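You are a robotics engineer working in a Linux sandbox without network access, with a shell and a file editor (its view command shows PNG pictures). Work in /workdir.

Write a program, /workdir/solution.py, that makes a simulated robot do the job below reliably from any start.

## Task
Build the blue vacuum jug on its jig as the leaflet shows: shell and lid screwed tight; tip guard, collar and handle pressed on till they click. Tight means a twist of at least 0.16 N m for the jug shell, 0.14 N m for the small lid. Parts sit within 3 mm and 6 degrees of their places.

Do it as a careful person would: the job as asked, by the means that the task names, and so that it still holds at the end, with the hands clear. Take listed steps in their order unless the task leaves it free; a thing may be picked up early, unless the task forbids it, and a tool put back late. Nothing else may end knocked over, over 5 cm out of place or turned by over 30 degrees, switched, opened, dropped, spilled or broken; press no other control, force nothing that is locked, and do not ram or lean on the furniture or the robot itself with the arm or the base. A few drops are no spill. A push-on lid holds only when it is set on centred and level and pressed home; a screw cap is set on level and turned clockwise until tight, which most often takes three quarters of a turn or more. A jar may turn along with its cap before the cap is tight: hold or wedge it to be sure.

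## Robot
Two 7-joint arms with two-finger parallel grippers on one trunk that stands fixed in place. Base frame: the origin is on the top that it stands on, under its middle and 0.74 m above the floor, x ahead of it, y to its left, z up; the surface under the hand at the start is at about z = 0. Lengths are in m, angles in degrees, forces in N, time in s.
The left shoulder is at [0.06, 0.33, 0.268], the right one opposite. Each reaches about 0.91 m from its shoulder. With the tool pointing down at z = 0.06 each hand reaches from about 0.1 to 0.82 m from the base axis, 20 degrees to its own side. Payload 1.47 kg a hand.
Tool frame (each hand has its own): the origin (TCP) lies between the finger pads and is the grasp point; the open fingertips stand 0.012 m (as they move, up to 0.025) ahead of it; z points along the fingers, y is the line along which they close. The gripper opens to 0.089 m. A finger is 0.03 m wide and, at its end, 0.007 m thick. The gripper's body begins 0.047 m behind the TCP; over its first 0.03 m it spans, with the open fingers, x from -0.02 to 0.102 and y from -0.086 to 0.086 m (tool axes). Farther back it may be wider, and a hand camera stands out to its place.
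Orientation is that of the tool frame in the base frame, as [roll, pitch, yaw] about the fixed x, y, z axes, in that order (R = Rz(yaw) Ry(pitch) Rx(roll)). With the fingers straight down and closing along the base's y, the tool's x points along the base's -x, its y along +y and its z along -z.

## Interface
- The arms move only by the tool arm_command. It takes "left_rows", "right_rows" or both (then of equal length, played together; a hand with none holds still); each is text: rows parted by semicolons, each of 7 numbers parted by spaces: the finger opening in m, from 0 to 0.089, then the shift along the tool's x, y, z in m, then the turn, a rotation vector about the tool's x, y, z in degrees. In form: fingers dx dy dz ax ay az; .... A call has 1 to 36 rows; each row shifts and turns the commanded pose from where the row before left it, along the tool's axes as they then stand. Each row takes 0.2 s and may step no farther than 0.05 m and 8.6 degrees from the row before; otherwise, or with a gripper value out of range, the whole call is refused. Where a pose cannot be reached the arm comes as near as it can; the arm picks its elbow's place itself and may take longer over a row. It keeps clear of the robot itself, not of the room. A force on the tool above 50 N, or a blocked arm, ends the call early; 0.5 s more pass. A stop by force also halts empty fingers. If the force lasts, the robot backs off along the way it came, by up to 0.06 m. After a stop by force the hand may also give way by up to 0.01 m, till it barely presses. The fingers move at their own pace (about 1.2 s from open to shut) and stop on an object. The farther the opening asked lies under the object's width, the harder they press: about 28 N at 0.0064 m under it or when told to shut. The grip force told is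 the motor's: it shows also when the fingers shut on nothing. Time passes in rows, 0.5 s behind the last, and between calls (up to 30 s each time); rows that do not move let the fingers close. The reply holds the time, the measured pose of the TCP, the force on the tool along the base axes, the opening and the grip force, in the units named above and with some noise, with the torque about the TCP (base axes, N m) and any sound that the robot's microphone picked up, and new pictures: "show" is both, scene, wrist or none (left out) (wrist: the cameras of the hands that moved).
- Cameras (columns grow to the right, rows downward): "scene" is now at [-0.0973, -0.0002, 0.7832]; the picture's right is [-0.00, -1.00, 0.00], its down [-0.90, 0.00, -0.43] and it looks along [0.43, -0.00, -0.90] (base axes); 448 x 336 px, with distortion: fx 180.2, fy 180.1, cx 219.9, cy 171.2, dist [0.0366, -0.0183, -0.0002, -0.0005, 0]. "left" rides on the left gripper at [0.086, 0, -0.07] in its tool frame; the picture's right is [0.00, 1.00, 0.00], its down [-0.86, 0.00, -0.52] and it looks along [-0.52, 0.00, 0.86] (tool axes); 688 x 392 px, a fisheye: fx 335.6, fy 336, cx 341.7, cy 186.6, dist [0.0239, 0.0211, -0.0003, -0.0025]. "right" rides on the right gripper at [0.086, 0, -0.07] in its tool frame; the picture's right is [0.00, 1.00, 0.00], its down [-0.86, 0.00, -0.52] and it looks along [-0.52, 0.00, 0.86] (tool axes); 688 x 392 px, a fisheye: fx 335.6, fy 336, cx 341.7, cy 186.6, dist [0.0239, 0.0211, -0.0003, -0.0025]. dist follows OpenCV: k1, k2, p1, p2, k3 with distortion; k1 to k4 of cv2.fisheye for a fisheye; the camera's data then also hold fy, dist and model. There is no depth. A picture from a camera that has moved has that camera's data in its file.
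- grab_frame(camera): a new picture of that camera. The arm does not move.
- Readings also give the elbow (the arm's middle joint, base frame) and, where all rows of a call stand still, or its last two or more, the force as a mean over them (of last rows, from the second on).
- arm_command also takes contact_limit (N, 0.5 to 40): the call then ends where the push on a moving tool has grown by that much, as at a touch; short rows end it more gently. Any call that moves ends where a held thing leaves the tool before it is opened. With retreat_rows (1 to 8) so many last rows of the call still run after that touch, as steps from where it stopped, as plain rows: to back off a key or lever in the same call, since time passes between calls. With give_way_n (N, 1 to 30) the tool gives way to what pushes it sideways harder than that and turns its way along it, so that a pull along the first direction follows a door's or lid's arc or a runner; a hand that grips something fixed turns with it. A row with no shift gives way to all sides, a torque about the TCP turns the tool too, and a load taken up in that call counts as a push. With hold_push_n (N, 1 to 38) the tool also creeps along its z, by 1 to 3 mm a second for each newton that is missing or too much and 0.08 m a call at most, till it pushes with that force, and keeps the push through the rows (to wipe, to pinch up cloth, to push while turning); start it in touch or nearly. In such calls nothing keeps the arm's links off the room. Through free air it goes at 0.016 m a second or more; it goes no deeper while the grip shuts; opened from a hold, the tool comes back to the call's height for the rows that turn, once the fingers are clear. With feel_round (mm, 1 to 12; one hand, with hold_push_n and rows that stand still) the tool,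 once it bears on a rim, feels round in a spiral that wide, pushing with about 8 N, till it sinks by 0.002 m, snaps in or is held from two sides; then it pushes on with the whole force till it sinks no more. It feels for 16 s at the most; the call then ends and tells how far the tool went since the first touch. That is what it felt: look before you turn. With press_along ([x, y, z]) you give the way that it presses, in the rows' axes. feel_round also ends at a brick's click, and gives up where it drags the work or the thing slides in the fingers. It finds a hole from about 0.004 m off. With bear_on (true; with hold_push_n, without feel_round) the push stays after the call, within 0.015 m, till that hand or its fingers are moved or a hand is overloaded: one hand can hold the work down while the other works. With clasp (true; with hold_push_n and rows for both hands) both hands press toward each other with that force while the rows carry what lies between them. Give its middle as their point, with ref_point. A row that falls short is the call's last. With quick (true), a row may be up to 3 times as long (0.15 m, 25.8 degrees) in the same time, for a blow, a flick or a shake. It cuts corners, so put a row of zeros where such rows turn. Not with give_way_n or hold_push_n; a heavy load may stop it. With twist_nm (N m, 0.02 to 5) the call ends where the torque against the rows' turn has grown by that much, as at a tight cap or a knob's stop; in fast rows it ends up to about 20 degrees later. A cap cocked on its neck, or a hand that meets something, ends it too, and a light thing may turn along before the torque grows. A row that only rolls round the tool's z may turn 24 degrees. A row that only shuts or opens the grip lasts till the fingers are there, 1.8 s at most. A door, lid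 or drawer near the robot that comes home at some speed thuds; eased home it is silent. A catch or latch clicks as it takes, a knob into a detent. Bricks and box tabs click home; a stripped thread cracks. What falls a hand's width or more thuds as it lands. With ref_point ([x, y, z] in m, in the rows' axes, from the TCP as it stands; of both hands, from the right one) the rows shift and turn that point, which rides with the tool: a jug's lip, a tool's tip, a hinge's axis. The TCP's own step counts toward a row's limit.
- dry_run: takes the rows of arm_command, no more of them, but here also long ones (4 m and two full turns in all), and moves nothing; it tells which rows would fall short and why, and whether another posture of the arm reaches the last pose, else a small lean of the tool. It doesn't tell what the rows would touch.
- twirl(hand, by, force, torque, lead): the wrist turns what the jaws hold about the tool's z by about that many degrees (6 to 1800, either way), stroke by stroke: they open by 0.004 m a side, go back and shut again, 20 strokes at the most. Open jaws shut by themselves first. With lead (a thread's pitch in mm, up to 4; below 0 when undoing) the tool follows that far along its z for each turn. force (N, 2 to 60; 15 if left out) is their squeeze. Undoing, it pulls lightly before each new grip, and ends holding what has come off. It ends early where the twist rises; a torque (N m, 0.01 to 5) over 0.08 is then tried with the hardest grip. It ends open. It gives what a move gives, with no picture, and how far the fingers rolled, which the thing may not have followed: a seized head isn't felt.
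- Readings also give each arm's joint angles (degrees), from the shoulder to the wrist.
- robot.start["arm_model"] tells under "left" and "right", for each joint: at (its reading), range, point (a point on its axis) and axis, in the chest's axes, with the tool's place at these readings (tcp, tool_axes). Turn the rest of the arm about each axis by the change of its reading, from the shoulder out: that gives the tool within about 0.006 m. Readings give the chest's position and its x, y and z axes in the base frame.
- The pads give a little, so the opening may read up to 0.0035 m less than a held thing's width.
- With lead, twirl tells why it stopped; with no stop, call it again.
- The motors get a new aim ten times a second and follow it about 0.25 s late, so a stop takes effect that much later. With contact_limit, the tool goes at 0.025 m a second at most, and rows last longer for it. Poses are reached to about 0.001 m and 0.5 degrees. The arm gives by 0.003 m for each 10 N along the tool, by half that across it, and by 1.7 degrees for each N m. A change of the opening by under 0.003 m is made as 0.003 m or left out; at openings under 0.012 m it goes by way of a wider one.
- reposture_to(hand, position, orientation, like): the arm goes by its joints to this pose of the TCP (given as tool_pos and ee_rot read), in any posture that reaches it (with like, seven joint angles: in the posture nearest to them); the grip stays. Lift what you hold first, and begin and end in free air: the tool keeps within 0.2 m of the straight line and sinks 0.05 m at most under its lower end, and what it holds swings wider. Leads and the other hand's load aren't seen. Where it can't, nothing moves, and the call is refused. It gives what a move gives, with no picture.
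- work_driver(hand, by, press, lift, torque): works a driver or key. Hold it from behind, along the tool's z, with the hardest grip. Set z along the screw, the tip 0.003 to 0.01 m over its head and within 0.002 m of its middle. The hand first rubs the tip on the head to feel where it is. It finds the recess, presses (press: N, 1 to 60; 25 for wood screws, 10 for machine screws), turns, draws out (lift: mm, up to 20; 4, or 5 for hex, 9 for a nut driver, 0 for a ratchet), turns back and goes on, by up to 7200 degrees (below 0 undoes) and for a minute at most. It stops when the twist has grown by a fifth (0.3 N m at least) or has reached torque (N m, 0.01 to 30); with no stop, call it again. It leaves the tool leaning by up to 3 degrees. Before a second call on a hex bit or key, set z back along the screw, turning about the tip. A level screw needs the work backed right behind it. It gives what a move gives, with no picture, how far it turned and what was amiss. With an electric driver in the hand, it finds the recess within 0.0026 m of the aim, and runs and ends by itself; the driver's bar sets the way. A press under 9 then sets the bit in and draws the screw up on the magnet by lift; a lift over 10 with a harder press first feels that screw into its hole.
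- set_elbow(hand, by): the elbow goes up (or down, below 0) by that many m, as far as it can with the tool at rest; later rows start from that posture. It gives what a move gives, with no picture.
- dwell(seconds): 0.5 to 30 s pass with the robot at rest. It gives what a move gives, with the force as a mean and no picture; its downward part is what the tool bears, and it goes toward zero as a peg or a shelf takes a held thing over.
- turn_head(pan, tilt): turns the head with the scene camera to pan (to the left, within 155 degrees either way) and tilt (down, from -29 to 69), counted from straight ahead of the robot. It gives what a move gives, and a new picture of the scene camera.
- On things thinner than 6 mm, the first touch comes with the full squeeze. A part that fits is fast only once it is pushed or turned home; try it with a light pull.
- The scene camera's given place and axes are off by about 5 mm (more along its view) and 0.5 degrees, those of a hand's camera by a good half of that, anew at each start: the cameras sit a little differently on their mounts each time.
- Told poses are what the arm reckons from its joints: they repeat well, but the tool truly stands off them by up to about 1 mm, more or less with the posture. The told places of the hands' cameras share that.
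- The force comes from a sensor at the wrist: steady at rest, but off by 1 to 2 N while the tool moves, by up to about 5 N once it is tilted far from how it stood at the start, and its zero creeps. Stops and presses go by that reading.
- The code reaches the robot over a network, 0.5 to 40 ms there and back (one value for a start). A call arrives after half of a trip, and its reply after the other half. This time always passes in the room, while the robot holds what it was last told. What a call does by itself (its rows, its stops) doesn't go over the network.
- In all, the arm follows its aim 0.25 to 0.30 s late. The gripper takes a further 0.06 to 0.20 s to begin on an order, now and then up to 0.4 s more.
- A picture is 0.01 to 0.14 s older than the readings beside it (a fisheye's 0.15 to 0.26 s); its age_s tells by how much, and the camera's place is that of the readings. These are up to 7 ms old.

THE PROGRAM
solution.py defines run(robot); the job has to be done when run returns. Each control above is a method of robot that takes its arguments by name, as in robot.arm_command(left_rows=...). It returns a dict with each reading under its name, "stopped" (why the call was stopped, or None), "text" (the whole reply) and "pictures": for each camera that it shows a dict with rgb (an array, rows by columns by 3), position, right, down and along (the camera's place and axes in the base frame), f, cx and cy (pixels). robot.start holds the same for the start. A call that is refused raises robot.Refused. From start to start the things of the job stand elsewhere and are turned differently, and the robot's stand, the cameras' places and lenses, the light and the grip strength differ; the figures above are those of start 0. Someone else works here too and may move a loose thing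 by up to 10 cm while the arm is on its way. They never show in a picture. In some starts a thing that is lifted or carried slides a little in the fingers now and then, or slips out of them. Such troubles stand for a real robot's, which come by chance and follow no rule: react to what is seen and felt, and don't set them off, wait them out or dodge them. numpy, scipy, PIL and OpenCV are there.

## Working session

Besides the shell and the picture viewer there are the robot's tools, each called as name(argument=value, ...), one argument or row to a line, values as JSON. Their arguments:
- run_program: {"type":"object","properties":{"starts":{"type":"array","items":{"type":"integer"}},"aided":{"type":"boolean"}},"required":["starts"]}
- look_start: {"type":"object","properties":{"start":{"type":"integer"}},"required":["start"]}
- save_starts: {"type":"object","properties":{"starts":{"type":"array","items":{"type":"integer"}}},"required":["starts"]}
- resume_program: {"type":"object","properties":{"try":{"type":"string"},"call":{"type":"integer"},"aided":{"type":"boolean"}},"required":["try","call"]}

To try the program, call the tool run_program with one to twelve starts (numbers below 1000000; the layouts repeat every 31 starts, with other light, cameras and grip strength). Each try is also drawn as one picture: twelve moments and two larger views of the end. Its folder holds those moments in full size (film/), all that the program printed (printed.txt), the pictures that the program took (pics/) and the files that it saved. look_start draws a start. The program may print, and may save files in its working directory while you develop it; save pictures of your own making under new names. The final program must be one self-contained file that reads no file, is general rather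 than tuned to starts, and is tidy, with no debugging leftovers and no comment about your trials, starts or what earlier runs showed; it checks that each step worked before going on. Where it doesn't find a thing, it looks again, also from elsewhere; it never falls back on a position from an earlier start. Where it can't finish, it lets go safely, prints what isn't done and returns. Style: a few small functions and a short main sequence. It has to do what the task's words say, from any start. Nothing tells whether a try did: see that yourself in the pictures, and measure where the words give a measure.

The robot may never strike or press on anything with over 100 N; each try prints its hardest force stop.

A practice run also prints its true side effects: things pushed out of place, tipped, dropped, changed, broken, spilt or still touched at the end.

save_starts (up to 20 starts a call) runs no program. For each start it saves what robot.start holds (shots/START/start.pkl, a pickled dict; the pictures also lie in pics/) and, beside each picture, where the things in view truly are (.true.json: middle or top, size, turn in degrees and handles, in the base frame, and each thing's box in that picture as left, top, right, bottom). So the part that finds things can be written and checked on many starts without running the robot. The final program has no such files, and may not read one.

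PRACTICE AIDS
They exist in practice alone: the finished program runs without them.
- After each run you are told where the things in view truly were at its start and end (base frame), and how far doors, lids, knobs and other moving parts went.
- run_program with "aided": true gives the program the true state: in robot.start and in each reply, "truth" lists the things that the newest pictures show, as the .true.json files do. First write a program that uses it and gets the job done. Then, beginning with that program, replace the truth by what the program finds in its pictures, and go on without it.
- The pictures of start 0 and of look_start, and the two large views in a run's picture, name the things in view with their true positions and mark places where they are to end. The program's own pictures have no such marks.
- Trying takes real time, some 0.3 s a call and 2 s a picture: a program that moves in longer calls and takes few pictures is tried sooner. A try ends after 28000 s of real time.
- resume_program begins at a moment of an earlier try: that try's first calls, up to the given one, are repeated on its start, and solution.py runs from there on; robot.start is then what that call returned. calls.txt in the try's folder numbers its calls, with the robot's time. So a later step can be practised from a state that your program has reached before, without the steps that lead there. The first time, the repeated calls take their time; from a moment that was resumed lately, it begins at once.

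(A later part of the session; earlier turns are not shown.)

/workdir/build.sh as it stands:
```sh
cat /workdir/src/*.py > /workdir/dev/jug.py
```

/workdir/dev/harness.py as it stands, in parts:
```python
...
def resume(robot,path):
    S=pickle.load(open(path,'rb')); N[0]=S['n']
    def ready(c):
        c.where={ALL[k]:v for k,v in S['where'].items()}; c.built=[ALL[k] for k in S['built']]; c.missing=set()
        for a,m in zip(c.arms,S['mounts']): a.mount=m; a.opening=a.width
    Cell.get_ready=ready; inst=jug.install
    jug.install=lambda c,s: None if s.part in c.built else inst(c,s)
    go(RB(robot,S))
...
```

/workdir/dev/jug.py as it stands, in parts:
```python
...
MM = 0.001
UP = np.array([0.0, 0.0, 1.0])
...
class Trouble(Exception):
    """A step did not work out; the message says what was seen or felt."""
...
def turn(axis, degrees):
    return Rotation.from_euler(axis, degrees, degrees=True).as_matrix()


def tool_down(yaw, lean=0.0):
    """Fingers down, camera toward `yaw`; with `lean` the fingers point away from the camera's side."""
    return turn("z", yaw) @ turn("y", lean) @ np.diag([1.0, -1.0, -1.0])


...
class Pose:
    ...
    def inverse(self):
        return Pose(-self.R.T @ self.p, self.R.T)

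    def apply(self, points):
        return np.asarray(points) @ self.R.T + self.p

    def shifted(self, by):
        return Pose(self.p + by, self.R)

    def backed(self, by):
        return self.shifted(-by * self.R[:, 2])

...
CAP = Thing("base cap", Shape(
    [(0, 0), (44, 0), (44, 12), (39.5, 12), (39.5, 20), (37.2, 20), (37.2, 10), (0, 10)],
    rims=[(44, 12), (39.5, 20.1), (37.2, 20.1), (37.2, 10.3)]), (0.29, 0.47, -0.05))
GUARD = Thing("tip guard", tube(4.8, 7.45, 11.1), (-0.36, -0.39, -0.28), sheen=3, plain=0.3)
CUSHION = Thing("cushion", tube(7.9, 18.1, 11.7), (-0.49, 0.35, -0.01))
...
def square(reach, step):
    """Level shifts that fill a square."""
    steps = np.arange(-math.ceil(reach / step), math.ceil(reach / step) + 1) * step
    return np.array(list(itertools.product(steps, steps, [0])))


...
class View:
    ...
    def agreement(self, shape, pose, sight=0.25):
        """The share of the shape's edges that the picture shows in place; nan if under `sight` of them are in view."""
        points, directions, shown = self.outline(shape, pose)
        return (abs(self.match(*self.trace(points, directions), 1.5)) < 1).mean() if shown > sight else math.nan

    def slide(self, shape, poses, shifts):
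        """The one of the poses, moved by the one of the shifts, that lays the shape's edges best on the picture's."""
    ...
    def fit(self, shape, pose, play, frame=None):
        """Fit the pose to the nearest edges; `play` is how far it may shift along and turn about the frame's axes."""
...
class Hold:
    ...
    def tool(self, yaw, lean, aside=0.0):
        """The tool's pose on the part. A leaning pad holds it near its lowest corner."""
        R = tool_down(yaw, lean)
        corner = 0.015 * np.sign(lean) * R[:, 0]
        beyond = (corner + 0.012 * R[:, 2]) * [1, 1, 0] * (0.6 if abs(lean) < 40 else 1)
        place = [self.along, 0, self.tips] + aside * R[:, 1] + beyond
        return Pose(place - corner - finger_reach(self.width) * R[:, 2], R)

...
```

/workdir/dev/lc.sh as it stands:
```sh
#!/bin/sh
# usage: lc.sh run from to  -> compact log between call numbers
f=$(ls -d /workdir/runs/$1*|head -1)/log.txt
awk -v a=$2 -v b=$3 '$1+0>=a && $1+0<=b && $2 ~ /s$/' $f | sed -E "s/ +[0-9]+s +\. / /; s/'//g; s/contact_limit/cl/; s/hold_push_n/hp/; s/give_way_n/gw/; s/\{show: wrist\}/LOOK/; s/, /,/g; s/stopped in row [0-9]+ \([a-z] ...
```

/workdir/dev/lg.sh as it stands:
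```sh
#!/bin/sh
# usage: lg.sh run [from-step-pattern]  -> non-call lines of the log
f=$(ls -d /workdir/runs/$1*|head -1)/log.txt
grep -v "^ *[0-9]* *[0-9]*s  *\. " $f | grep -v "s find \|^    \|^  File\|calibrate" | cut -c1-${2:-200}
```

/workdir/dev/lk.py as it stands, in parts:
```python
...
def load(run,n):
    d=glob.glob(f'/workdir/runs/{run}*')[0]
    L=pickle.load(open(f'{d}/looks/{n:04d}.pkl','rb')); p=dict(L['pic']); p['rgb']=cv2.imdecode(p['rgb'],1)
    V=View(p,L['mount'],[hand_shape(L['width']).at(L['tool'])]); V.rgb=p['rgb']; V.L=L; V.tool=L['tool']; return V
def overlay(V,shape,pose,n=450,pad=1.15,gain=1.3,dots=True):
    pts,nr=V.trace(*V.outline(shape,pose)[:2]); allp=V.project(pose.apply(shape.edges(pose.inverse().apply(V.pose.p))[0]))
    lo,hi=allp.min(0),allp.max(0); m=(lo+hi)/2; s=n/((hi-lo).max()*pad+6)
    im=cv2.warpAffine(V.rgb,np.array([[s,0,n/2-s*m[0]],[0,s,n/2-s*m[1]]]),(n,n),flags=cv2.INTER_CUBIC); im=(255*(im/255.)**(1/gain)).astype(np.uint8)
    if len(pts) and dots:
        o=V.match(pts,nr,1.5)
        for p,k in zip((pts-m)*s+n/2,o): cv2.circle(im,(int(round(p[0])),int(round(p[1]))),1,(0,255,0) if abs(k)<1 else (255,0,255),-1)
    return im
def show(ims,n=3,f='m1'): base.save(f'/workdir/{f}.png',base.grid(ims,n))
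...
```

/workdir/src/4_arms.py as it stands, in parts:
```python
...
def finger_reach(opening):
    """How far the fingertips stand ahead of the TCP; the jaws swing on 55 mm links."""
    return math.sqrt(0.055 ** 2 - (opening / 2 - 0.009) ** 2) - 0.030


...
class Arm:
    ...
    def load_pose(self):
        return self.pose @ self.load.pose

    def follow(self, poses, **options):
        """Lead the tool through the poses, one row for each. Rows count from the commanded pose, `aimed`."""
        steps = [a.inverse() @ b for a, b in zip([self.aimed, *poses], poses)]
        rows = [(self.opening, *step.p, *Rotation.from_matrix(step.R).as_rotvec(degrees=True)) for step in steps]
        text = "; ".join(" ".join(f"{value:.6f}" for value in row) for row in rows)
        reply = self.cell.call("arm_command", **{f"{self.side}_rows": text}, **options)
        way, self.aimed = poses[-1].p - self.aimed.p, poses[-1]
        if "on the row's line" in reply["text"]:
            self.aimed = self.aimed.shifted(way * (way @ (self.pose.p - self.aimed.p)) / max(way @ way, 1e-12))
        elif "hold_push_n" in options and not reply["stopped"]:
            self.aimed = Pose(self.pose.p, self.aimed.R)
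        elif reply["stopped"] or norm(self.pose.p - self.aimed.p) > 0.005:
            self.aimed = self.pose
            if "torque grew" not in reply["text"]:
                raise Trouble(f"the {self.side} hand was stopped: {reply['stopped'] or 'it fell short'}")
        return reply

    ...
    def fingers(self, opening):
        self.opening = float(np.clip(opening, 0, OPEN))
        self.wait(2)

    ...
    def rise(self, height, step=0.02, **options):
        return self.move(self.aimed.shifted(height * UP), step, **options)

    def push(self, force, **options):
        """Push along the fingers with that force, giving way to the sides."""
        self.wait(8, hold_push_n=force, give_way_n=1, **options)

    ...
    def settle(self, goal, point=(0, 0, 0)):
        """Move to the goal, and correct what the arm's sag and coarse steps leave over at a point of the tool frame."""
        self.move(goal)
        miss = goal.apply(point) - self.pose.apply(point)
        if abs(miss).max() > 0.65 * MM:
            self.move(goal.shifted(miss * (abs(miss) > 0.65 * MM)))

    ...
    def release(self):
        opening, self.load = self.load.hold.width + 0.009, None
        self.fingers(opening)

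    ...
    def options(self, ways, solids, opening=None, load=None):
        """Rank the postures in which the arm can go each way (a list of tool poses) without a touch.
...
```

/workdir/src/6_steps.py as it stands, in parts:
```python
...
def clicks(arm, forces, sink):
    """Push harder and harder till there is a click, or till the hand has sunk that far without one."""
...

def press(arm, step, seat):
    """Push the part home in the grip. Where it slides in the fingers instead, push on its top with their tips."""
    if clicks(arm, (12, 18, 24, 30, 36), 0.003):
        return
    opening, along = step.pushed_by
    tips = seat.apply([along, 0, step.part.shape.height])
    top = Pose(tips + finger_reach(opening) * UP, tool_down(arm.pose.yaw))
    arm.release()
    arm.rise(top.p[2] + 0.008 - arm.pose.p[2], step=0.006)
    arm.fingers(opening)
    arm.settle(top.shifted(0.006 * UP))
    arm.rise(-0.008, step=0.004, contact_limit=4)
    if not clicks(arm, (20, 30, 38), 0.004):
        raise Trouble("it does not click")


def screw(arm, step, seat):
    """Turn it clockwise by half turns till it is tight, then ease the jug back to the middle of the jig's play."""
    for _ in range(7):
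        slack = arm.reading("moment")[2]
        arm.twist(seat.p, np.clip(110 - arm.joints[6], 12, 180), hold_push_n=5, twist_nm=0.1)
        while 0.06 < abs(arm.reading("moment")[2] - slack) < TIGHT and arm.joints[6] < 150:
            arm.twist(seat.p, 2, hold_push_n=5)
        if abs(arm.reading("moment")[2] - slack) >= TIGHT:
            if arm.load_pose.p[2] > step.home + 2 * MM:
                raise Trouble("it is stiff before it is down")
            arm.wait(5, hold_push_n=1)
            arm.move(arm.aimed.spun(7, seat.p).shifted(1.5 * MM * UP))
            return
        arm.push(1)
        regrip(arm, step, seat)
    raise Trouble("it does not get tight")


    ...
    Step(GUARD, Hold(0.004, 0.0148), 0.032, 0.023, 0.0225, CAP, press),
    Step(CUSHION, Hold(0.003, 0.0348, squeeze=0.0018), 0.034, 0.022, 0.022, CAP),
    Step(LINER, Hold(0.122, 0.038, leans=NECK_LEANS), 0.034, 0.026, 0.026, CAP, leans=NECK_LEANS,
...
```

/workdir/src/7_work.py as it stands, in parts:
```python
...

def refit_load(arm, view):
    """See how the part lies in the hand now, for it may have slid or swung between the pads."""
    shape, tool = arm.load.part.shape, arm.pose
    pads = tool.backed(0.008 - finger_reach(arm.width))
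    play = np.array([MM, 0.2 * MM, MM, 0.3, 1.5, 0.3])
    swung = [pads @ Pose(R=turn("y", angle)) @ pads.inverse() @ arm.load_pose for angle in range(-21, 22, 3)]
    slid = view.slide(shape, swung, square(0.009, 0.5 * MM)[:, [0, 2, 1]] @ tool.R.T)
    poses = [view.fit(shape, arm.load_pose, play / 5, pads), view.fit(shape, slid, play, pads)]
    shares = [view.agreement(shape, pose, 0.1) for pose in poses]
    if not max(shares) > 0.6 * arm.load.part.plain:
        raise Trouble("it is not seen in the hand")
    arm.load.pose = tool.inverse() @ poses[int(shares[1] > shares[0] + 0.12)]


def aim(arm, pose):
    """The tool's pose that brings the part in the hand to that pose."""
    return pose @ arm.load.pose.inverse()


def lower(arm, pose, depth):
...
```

```bash
cd /workdir/dev && ls ../runs/044_start106/looks ../runs/044_start101/looks | tr '\n' ' '; python - <<'E'
from lk import *
ims=[]
for run,th,nm in (('044_start106',GUARD,'tip guard'),('044_start106',CUSHION,'rubber cushion'),('044_start101',CUSHION,'rubber cushion')):
    ns=sorted(int(f[-8:-4]) for f in glob.glob(f'../runs/{run}/looks/*'))
    k=[i for i,n in enumerate(ns) if (load(run,n).L['load'] or [0])[0]==th.name][-1]
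    W,V=load(run,ns[k-1]),load(run,ns[k]); lp=V.tool@V.L['load'][1]; t=V.L['truth'][nm]; print(t,lp.p, W.L['truth'][nm]['centre'],W.tool.p,V.tool.p)
    pre=W.tool@V.L['load'][1]
    ims+=[overlay(W,th.shape,pre,pad=1.3,gain=2,n=340),overlay(W,th.shape,pre,pad=1.3,gain=2,dots=False,n=340),overlay(V,th.shape,lp,pad=1.3,gain=2,n=340),overlay(V,th.shape,lp,pad=1.3,gain=2,dots=False,n=340)]
show(ims,4)
E
```

```text
../runs/044_start101/looks: 0006.pkl 0009.pkl 0012.pkl 0014.pkl 0017.pkl 0019.pkl 0023.pkl 0025.pkl 0028.pkl 0031.pkl 0034.pkl 0036.pkl 0039.pkl 0041.pkl 0045.pkl 0049.pkl 0056.pkl 0066.pkl 0070.pkl 0076.pkl 0086.pkl 0090.pkl 0098.pkl 0106.pkl 0110.pkl 0114.pkl 0120.pkl 0130.pkl 0134.pkl 0141.pkl 0158.pkl 0162.pkl 0166.pkl 0174.pkl  ../runs/044_start106/looks: 0006.pkl 0009.pkl 0012.pkl 0014.pkl 0017.pkl 0019.pkl 0023.pkl 0025.pkl 0028.pkl 0031.pkl 0034.pkl 0036.pkl 0039.pkl 0041.pkl 0045.pkl 0049.pkl 0056.pkl 0067.pkl 0071.pkl 0078.pkl 0089.pkl 0093.pkl 0101.pkl 0107.pkl 0111.pkl 0115.pkl 0123.pkl 0133.pkl 0137.pkl 0141.pkl 0148.pkl 0158.pkl 0162.pkl 0169.pkl {'name': 'tip guard', 'centre': [0.281, 0.01, 0.053], 'size': [0.015, 0.015, 0.011], 'yaw': -105.0, 'tilt': 0, 'foot_top_z': [0.047, 0.058]} [0.2807 0.0104 0.047 ] [0.485, 0.292, 0.006] [0.4853 0.2922 0.0287] [0.2806 0.0105 0.0756]
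{'name': 'rubber cushion', 'centre': [0.281, 0.009, 0.055], 'size': [0.036, 0.036, 0.012], 'yaw': 129.0, 'tilt': 0, 'foot_top_z': [0.049, 0.061]} [0.2804 0.0099 0.0494] [0.374, -0.073, 0.006] [ 0.3742 -0.0724  0.0271] [0.2807 0.0096 0.0764]
{'name': 'rubber cushion', 'centre': [0.281, 0.01, 0.055], 'size': [0.036, 0.036, 0.012], 'yaw': -116.0, 'tilt': 0, 'foot_top_z': [0.049, 0.061]} [0.2805 0.0105 0.0494] [0.304, 0.441, 0.006] [0.304  0.4401 0.0272] [0.2807 0.0102 0.0766]
```

View /workdir/m1.png

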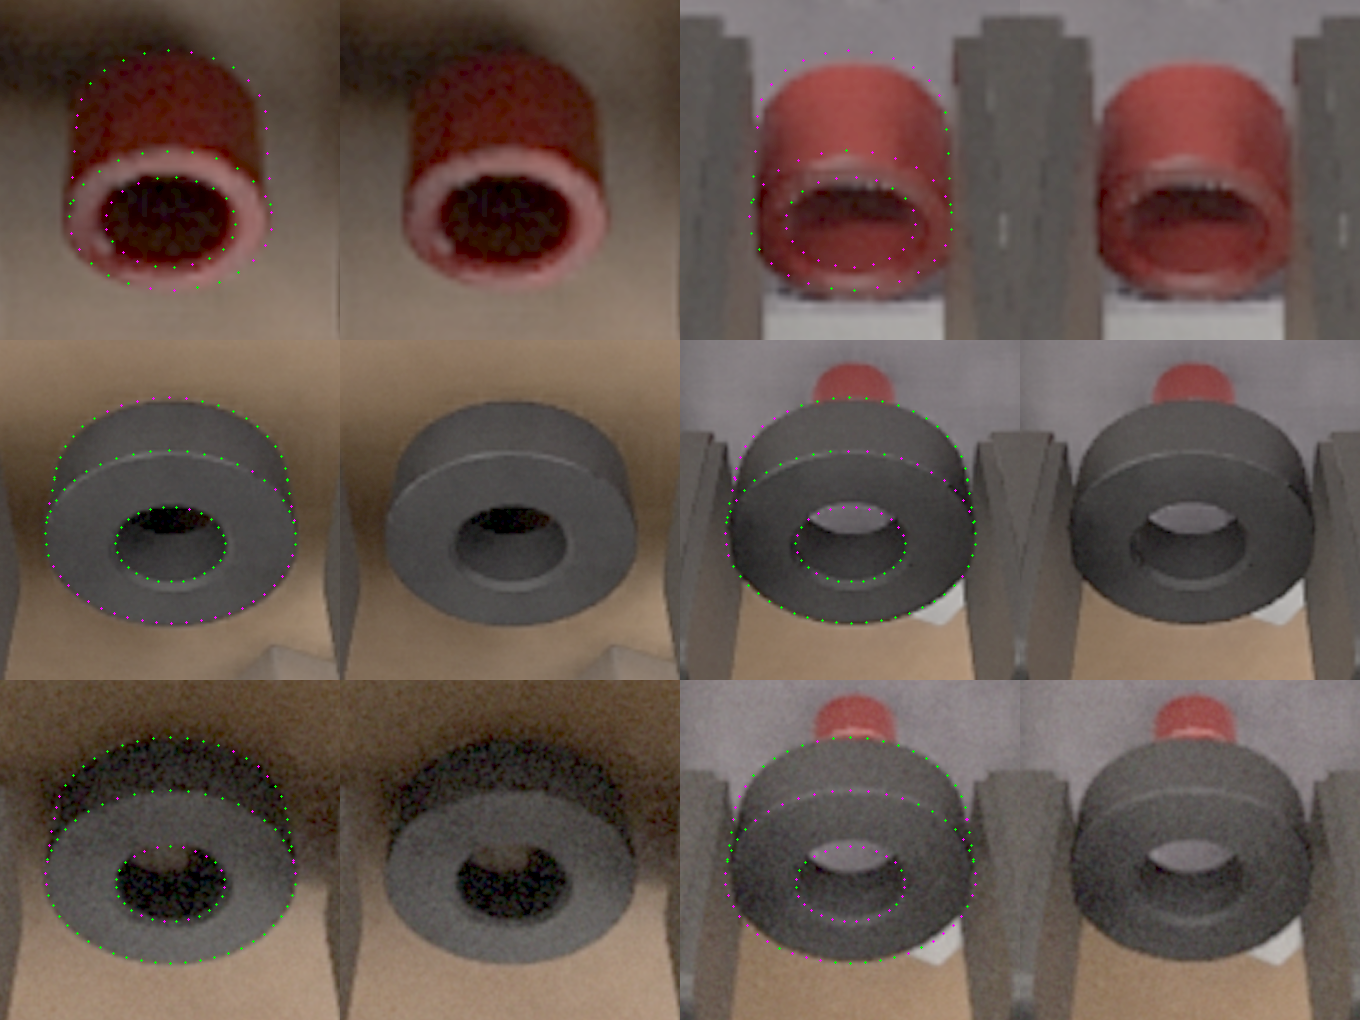

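```bash
cd /workdir && python - <<'E'
def sub(f,a,b,n=1):
    s=open(f).read(); assert a in s,(f,a); open(f,'w').write(s.replace(a,b) if n==0 else s.replace(a,b,n))
f='src/4_arms.py'
sub(f,'''            if "torque grew" not in reply["text"]:
                raise Trouble(f"the {self.side} hand was stopped: {reply['stopped'] or 'it fell short'}")
''','''            why = reply["stopped"] or "it fell short"
            if options.keys().isdisjoint({"twist_nm", "feel_round"}) or "left the tool" in why or "its limit" in why:
                raise Trouble(f"the {self.side} hand did not get there ({why})")
''')
f='src/6_steps.py'
s=open(f).read()
i=s.index('def press('); j=s.index('def screw(')
s=s[:i]+'''def touch_top(arm, step, seat):
    """Let go of the part and set the fingertips on its top."""
    opening, along = step.pushed_by
    top = Pose(seat.apply([along, 0, step.part.shape.height + finger_reach(opening)]), tool_down(arm.pose.yaw))
    arm.release()
    arm.rise(top.p[2] + 0.016 - arm.pose.p[2], step=0.006)
    arm.fingers(opening)
    arm.settle(top.shifted(0.014 * UP))
    arm.rise(-0.015, step=0.004, contact_limit=4)
    return top


def press(arm, step, seat):
    """Push the part home in the grip. Where it slides in the fingers instead, push on its top."""
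    if not clicks(arm, (12, 18, 24, 30, 36), 0.003):
        touch_top(arm, step, seat)
        if not clicks(arm, (20, 30, 38), 0.004):
            raise Trouble("it does not click")


def tamp(arm, step, seat):
    """A soft ring slides in the light grip where it catches, so it is pushed down from above."""
    arm.rise(step.home - arm.load_pose.p[2], step=0.002)
    touch_top(arm, step, seat)
    arm.push(10)
    arm.push(1)


'''+s[j:]
s=s.replace('0.034, 0.022, 0.022, CAP),','0.034, 0.0335, 0.022, CAP, tamp, pushed_by=(0.019, 0)),')
open(f,'w').write(s)
f='src/7_work.py'
s=open(f).read()
i=s.index('def refit_load('); j=s.index('def aim(')
s=s[:i]+'''def refit_load(arm, view):
    """See how the part lies in the hand now, for it may have slid or swung between the pads."""
    part, tool = arm.load.part, arm.pose
    pads = tool.backed(0.008 - finger_reach(arm.width))
    play = np.array([0.1 * MM, 0.05 * MM, 0.2 * MM, 0.05, 0.1, 0.05])
    pose = view.fit(part.shape, arm.load_pose, play, pads)
    share = view.agreement(part.shape, pose, 0.1)
    if share < 0.5:
        swung = [pads @ Pose(R=turn("y", angle)) @ pads.inverse() @ arm.load_pose for angle in range(-21, 22, 3)]
        slid = view.slide(part.shape, swung, square(0.009, 0.5 * MM)[:, [0, 2, 1]] @ tool.R.T)
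        slid = view.fit(part.shape, slid, 5 * play, pads)
        if view.agreement(part.shape, slid, 0.1) > share + 0.2:
            pose, share = slid, view.agreement(part.shape, slid, 0.1)
    if not share > 0.6 * part.plain:
        raise Trouble("it is not seen in the hand")
    arm.load.pose = tool.inverse() @ pose


'''+s[j:]
open(f,'w').write(s)
E
sh build.sh; ls runs/044_start101/*.pkl runs/044_start106/*.pkl
cat > dev/res.sh <<'E'
#!/bin/sh
# usage: res.sh run call -> writes solution.py that resumes from this state
cat > /workdir/solution.py <<F
import sys; sys.path.insert(0,'/workdir/dev')
import harness
def run(robot): harness.resume(robot,'/workdir/runs/$1/state_$2.pkl')
F
E
chmod +x dev/res.sh
```

```text
runs/044_start101/state_107.pkl
runs/044_start101/state_159.pkl
runs/044_start101/state_42.pkl
runs/044_start106/state_108.pkl
runs/044_start106/state_134.pkl
runs/044_start106/state_42.pkl
```

```bash
cd /workdir && dev/res.sh 044_start101 159
```

```text
(no output)
```

resume_program(
  try="044_start101",
  call=159,
  aided=true,
)

```text
start 101: the program ran to its end; ended at 430 s after 85 calls; force stops 0; side effects: none; picture: runs/045_start101/film.png
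truly, at the start (base frame, m): small base cap middle [0.369, -0.106, 0.01], turned 72.0 degrees; rubber cushion middle [0.162, 0.303, 0.006], turned -57.0 degrees; glass liner middle [0.485, 0.311, 0.068], turned -117.0 degrees; neck gasket middle [0.402, 0.184, 0.006], turned -55.0 degrees; trim ring middle [0.245, -0.168, 0.002], turned -58.0 degrees; short strainer middle [0.189, -0.011, 0.021], turned 99.0 degrees; tip guard middle [0.323, 0.163, 0.006], turned -1.0 degrees; jug shell middle [0.204, 0.224, 0.043], turned 94.0 degrees; spout collar middle [0.273, -0.297, 0.018], turned -71.0 degrees; jug handle middle [0.415, -0.251, 0.064], turned 90.0 degrees; small lid middle [0.496, -0.39, 0.016], turned 126.0 degrees; leaflet middle [0.566, 0.015, 0.133], turned -89.0 degrees
truly, at the end (base frame, m): small base cap middle [0.28, 0.01, 0.022], turned 30.0 degrees; rubber cushion middle [0.28, 0.011, 0.028], turned -114.0 degrees; glass liner middle [0.281, 0.01, 0.094], turned -177.0 degrees; neck gasket middle [0.281, 0.01, 0.159], turned -51.0 degrees; trim ring middle [0.245, -0.168, 0.002], turned -58.0 degrees; short strainer middle [0.189, -0.011, 0.021], turned 99.0 degrees; jug shell middle [0.379, -0.502, 0.068], turned 16.0 degrees; spout collar middle [0.297, -0.359, 0.018], turned -60.0 degrees; jug handle middle [0.415, -0.251, 0.064], turned 90.0 degrees; small lid middle [0.496, -0.39, 0.016], turned 126.0 degrees
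EXC Trouble('the right hand did not get there (stopped in row 2 (right hand): the held thing left the tool; the commanded pose is now the measured one)')
```

```bash
cd /workdir && dev/lg.sh 045 170
```

```text
159  264s === STEP cushion
159  266s take cushion left lean 0 [-25. -27.   0. 168.  -0.  39.   5.]
162  271s close_look cushion True [0.88] [304.1 440.7  -0.1] t0.0 y30.0 | err [ 0.1 -0.3 -0.2] truth t0 y-26.0
166  276s close_look cushion True [0.85] [303.6 440.3   0.1] t0.0 y30.0 | err [-0.4 -0.7 -0.1] truth t0 y-26.0
174  291s refit cushion [0.53] moved [ 0.  -0.   0.3] [-0.  0.  0.] | err [-0.6  0.3 -0.1] truth t0 y-116.0
174  291s line_up [0.68] [280.1   9.9  22. ] t0.0 y-59.8 shift [-0.7 -0.3  0. ]
176  295s lower -2.0
187  325s inspect cushion [0.86] [-1.  -0.3 -0.8] t0.7 y-0.0 | err [-0.6 -0.4 -1. ] truth t0 y-114.0
188  327s === STEP liner
188  328s take liner left lean 0 [  2.  -7.   0. 128.  -0.  59.   2.]
191  333s close_look liner True [0.77] [484.9 310.9   0.1] t0.4 y0.0 | err [-0.  -0.5  0. ] truth t0 y-117.0
196  338s close_look liner True [0.8] [483.8 310.1   0.5] t0.4 y-0.0 | err [-0.7 -0.9  0.4] truth t0 y-117.0
204  351s refit liner [0.67] moved [0.1 0.1 0.3] [-0.  0. -0.] | err [-1.5  1.1  0.5] truth t1 y-176.0
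204  351s line_up [0.66] [279.6  10.3  26. ] t0.0 y-59.8 shift [-1.2  0.   0. ]
207  355s lower 0.5
211  360s inspect liner [0.86] [ 1.1  1.2 -0.5] t0.2 y-0.0 | err [-0.1 -0.1 -0.6] truth t0 y-177.0
212  362s === STEP gasket
212  363s take gasket right lean 20 [ 58.  23.   0. 118.   2.  18.  -4.]
215  368s close_look gasket True [0.91] [402.9 184.2   0.1] t0.0 y0.0 | err [ 0.9  0.2 -0.4] truth t0 y-55.0
219  372s close_look gasket True [0.87] [402.8 184.3   0.3] t0.0 y0.0 | err [ 0.8  0.3 -0.2] truth t0 y-55.0
226  384s refit gasket [0.39, 0.49] moved [0.1 0.  0.2] [ 0.  0. -0.] | err [ 0.2 -0.5 -0.2] truth t1 y-50.0
226  384s line_up [0.57] [281.4   9.6 153.5] t0.0 y0.2 shift [ 0.6 -0.6  0. ]
228  388s lower -0.1
232  395s inspect gasket [0.85] [-0.2  0.8  0.9] t1.1 y-0.0 | err [0.2 0.5 0.9] truth t0 y-51.0
233  397s === STEP shell
233  398s take shell right lean 0 [-28. -19.   0. 140.   0.  59.  -8.]
236  403s close_look shell True [0.84] [ 378.7 -501.9    0.4] t0.0 y-120.0 | err [ 0.7 -0.9  0.6] truth t0 y13.0
240  407s close_look shell True [0.78] [ 378.8 -501.5    0.6] t0.0 y-120.0 | err [ 0.8 -0.5  0.8] truth t0 y13.0
244  412s Traceback (most recent call last):
jug.Trouble: the right hand did not get there (stopped in row 2 (right hand): the held thing left the tool; the commanded pose is now the measured one)

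244  412s END
```

```bash
cd /workdir && dev/lc.sh 045 174 187; dev/lc.sh 045 219 245; ls runs/045*/film
```

```text
174 arm l 1 LOOK 332.4 [0.2806,0.0099,0.0767] [-179.9,-0.2,-59.7] q-4.2 F [0.0,0.1,-0.1] M [-0.02,0.0,-0.01] w 0.0344 4.3 
174 291s refit cushion [0.53] moved [ 0. -0. 0.3] [-0. 0. 0.] | err [-0.6 0.3 -0.1] truth t0 y-116.0
174 291s line_up [0.68] [280.1 9.9 22. ] t0.0 y-59.8 shift [-0.7 -0.3 0. ]
175 arm l 1 333.3 [0.2802,0.0093,0.0691] [-179.9,-0.1,-59.7] q-4.0 F [0.0,-0.2,-0.3] M [0.01,-0.01,-0.02] w 0.0344 4.9 
176 arm l 6 {cl: 4} 334.8 [0.2804,0.0095,0.0592] [-179.9,-0.2,-59.6] q-3.8 F [0.1,-0.1,0.0] M [0.0,0.01,-0.01] w 0.0351 5.8 ["TOUCH
176 295s lower -2.0
177 arm l 5 336.4 [0.2805,0.0091,0.054] [-179.9,-0.2,-59.7] q-3.7 F [-2.5,3.4,9.4] M [0.07,0.03,-0.02] w 0.0351 6.0 
178 arm l 2 338.1 [0.2804,0.0091,0.0539] [180.0,-0.2,-59.7] q-3.7 F [0.0,-0.1,-0.2] M [0.01,-0.01,-0.02] w 0.044 0.1 
179 arm l 4 339.5 [0.2804,0.0099,0.0711] [-179.9,-0.2,-59.7] q-4.0 F [0.1,0.1,-0.3] M [-0.02,0.01,-0.02] w 0.044 0.0 
180 arm l 2 340.8 [0.2804,0.0098,0.0711] [-179.9,-0.2,-59.7] q-4.0 F [0.1,0.1,-0.1] M [-0.03,0.01,-0.02] w 0.0192 0.1 
181 arm l 1 341.6 [0.2804,0.0095,0.0728] [-179.9,-0.2,-59.7] q-4.1 F [-0.1,0.1,0.0] M [-0.03,-0.02,-0.02] w 0.0192 0.1 
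182 arm l 4 {cl: 4} 343.3 [0.2805,0.0102,0.0587] [180.0,-0.1,-59.7] q-3.9 F [-0.4,0.1,0.4] M [0.01,-0.03,-0.01] w 0.0192 0.1 ["TOUCH
183 arm l 8 {hp: 10,gw: 1} 345.4 [0.2804,0.01,0.0586] [180.0,0.1,-59.7] q-3.9 F [0.4,0.6,9.3] M [0.0,-0.1,-0.02] w 0.0192 0.5 
184 arm l 8 {hp: 1,gw: 1} 347.6 [0.2791,0.0121,0.0586] [180.0,0.3,-59.7] q-4.1 F [0.2,0.2,0.6] M [0.01,0.03,-0.01] w 0.0192 0.1 
185 arm l 4 348.9 [0.2788,0.0117,0.0701] [180.0,0.3,-59.8] q-4.2 F [0.3,0.1,0.0] M [-0.01,0.04,-0.02] w 0.0192 0.0 
186 arm l 3 350.1 [0.2792,0.012,0.1152] [180.0,0.3,-59.7] q-4.7 F [0.3,0.1,-0.1] M [-0.02,0.05,-0.02] w 0.0192 0.0 
187 arm l 1 LOOK 350.8 [0.2796,0.0118,0.115] [180.0,0.3,-59.7] q-4.8 F [0.4,0.0,-0.2] M [0.0,0.05,-0.02] w 0.0192 0.1 
187 325s inspect cushion [0.86] [-1. -0.3 -0.8] t0.7 y-0.0 | err [-0.6 -0.4 -1. ] truth t0 y-114.0
219 arm r 1 LOOK 396.1 [0.3879,0.1925,0.0334] [179.8,-20.1,59.9] q-2.5 F [1.0,-0.3,-0.4] M [0.11,0.07,0.05] w 0.0209 0.1 
219 372s close_look gasket True [0.87] [402.8 184.3 0.3] t0.0 y0.0 | err [ 0.8 0.3 -0.2] truth t0 y-55.0
220 arm r 1 396.9 [0.3879,0.1925,0.0333] [179.8,-20.1,60.0] q-2.5 F [1.0,-0.3,-0.4] M [0.12,0.06,0.05] w 0.0209 0.0 
221 arm r 2 398.2 [0.3881,0.1925,0.0341] [179.8,-20.1,60.0] q-2.5 F [0.6,-0.8,1.0] M [0.13,-0.02,0.03] w 0.0092 17.5 
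222 arm r 4 399.6 [0.3878,0.1932,0.0499] [179.8,-20.1,60.0] q-2.4 F [0.0,-0.5,-1.1] M [0.12,-0.03,0.01] w 0.0092 17.6 
223 arm r 5 401.1 [0.3873,0.1928,0.0938] [179.8,-20.1,60.0] q-2.2 F [0.7,-0.3,-0.8] M [0.07,0.08,0.04] w 0.0092 17.3 
224 rep r 1 403.0 [0.265,0.0182,0.2365] [-179.9,-20.2,60.2] q-2.1 F [0.8,-0.8,-0.6] M [0.14,0.08,0.06] w 0.0092 17.1 
225 arm r 3 {cl: 6} 404.5 [0.2659,0.0188,0.2111] [179.9,-19.9,60.3] q-2.1 F [0.3,-0.7,-0.7] M [0.13,0.03,0.03] w 0.0092 17.6 
226 arm r 1 LOOK 405.3 [0.2658,0.0189,0.2112] [179.9,-19.9,60.3] q-2.1 F [0.4,-0.6,-0.7] M [0.12,0.04,0.04] w 0.0092 17.1 
226 384s refit gasket [0.39,0.49] moved [0.1 0. 0.2] [ 0. 0. -0.] | err [ 0.2 -0.5 -0.2] truth t1 y-50.0
226 384s line_up [0.57] [281.4 9.6 153.5] t0.0 y0.2 shift [ 0.6 -0.6 0. ]
227 arm r 1 406.6 [0.2657,0.0175,0.2029] [179.9,-19.9,60.3] q-2.3 F [0.9,-1.0,-0.7] M [0.18,0.1,0.06] w 0.0092 16.9 
228 arm r 5 {cl: 4} 408.2 [0.2658,0.0181,0.1878] [179.9,-20.0,60.3] q-2.4 F [0.2,-0.9,1.5] M [0.16,0.03,0.05] w 0.0092 17.0 
228 388s lower -0.1
229 arm r 2 409.4 [0.2661,0.018,0.187] [179.9,-20.0,60.3] q-2.3 F [0.8,-0.6,0.9] M [0.14,0.01,0.04] w 0.0172 0.7 
230 arm r 4 410.7 [0.2642,0.0145,0.1982] [179.9,-20.0,60.3] q-2.4 F [0.6,-0.2,-1.0] M [0.08,0.05,0.03] w 0.0172 0.1 
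231 arm r 3 411.8 [0.2566,0.0012,0.2406] [179.9,-20.1,60.3] q-2.5 F [0.5,-0.5,-0.6] M [0.12,0.05,0.04] w 0.0172 0.1 
232 arm r 1 LOOK 412.6 [0.2565,0.0015,0.2402] [179.9,-20.0,60.3] q-2.5 F [0.4,-0.6,-0.6] M [0.12,0.04,0.03] w 0.0172 0.1 
232 395s inspect gasket [0.85] [-0.2 0.8 0.9] t1.1 y-0.0 | err [0.2 0.5 0.9] truth t0 y-51.0
233 rep r 1 414.9 [0.3297,-0.3605,0.3604] [-179.8,0.0,-0.1] q-6.2 F [0.3,-0.5,-0.8] M [0.06,0.04,0.0] w 0.0172 0.0 
233 397s === STEP shell
233 398s take shell right lean 0 [-28. -19. 0. 140. 0. 59. -8.]
234 arm r 2 417.9 [0.3299,-0.3601,0.3603] [-179.8,0.0,0.0] q-6.2 F [0.1,-0.4,-0.8] M [0.06,0.01,0.0] w 0.0636 0.1 
235 rep r 1 419.2 [0.3799,-0.5,0.2062] [-179.9,0.4,-19.8] q-8.0 F [0.3,-0.5,-0.3] M [0.06,0.03,0.0] w 0.0636 0.0 
236 arm r 1 LOOK 420.0 [0.3803,-0.4997,0.2066] [180.0,-0.1,-19.8] q-7.9 F [0.0,-0.2,-0.5] M [0.03,0.0,0.0] w 0.0636 0.0 
236 403s close_look shell True [0.84] [ 378.7 -501.9 0.4] t0.0 y-120.0 | err [ 0.7 -0.9 0.6] truth t0 y13.0
237 arm r 1 420.9 [0.379,-0.5023,0.2027] [180.0,0.0,-19.9] q-8.2 F [-0.3,-0.4,-0.6] M [0.06,-0.05,0.0] w 0.0636 0.1 
238 arm r 6 {cl: 8} 423.6 [0.3784,-0.5019,0.1497] [180.0,0.0,-19.9] q-8.2 F [-0.1,0.1,-0.6] M [0.0,-0.01,0.0] w 0.0636 0.0 
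239 arm r 1 424.3 [0.3785,-0.502,0.1469] [180.0,0.0,-19.9] q-8.2 F [0.2,-0.3,-0.5] M [0.05,0.03,0.0] w 0.0636 0.2 
240 arm r 1 LOOK 425.1 [0.3785,-0.502,0.147] [180.0,-0.1,-19.9] q-8.2 F [0.1,-0.3,-0.5] M [0.06,0.02,0.0] w 0.0636 0.0 
240 407s close_look shell True [0.78] [ 378.8 -501.5 0.6] t0.0 y-120.0 | err [ 0.8 -0.5 0.8] truth t0 y13.0
241 arm r 1 425.9 [0.3785,-0.502,0.147] [180.0,0.0,-19.9] q-8.2 F [0.2,-0.3,-0.5] M [0.05,0.02,0.0] w 0.0636 0.2 
242 arm r 2 428.0 [0.3786,-0.5009,0.1469] [180.0,-0.1,-19.9] q-8.1 F [0.2,-0.7,-0.4] M [0.11,0.04,0.01] w 0.05 16.4 
243 arm r 4 429.4 [0.3786,-0.501,0.1627] [180.0,-0.1,-19.8] q-8.1 F [0.2,-0.2,-0.9] M [0.08,0.01,0.0] w 0.05 0.1 
244 arm r 4 430.0 [0.3792,-0.5014,0.1748] [180.0,-0.2,-19.8] q-8.1 F [0.1,0.2,-0.4] M [-0.03,0.01,0.0] w 0.0435 0.1 [the held thing left the tool
244 412s Traceback (most recent call last):
244 412s END
00_0s.png
01_23s.png
02_47s.png
03_69s.png
04_116s.png
05_139s.png
06_177s.png
07_209s.png
08_251s.png
09_297s.png
10_369s.png
11_430s.png
```

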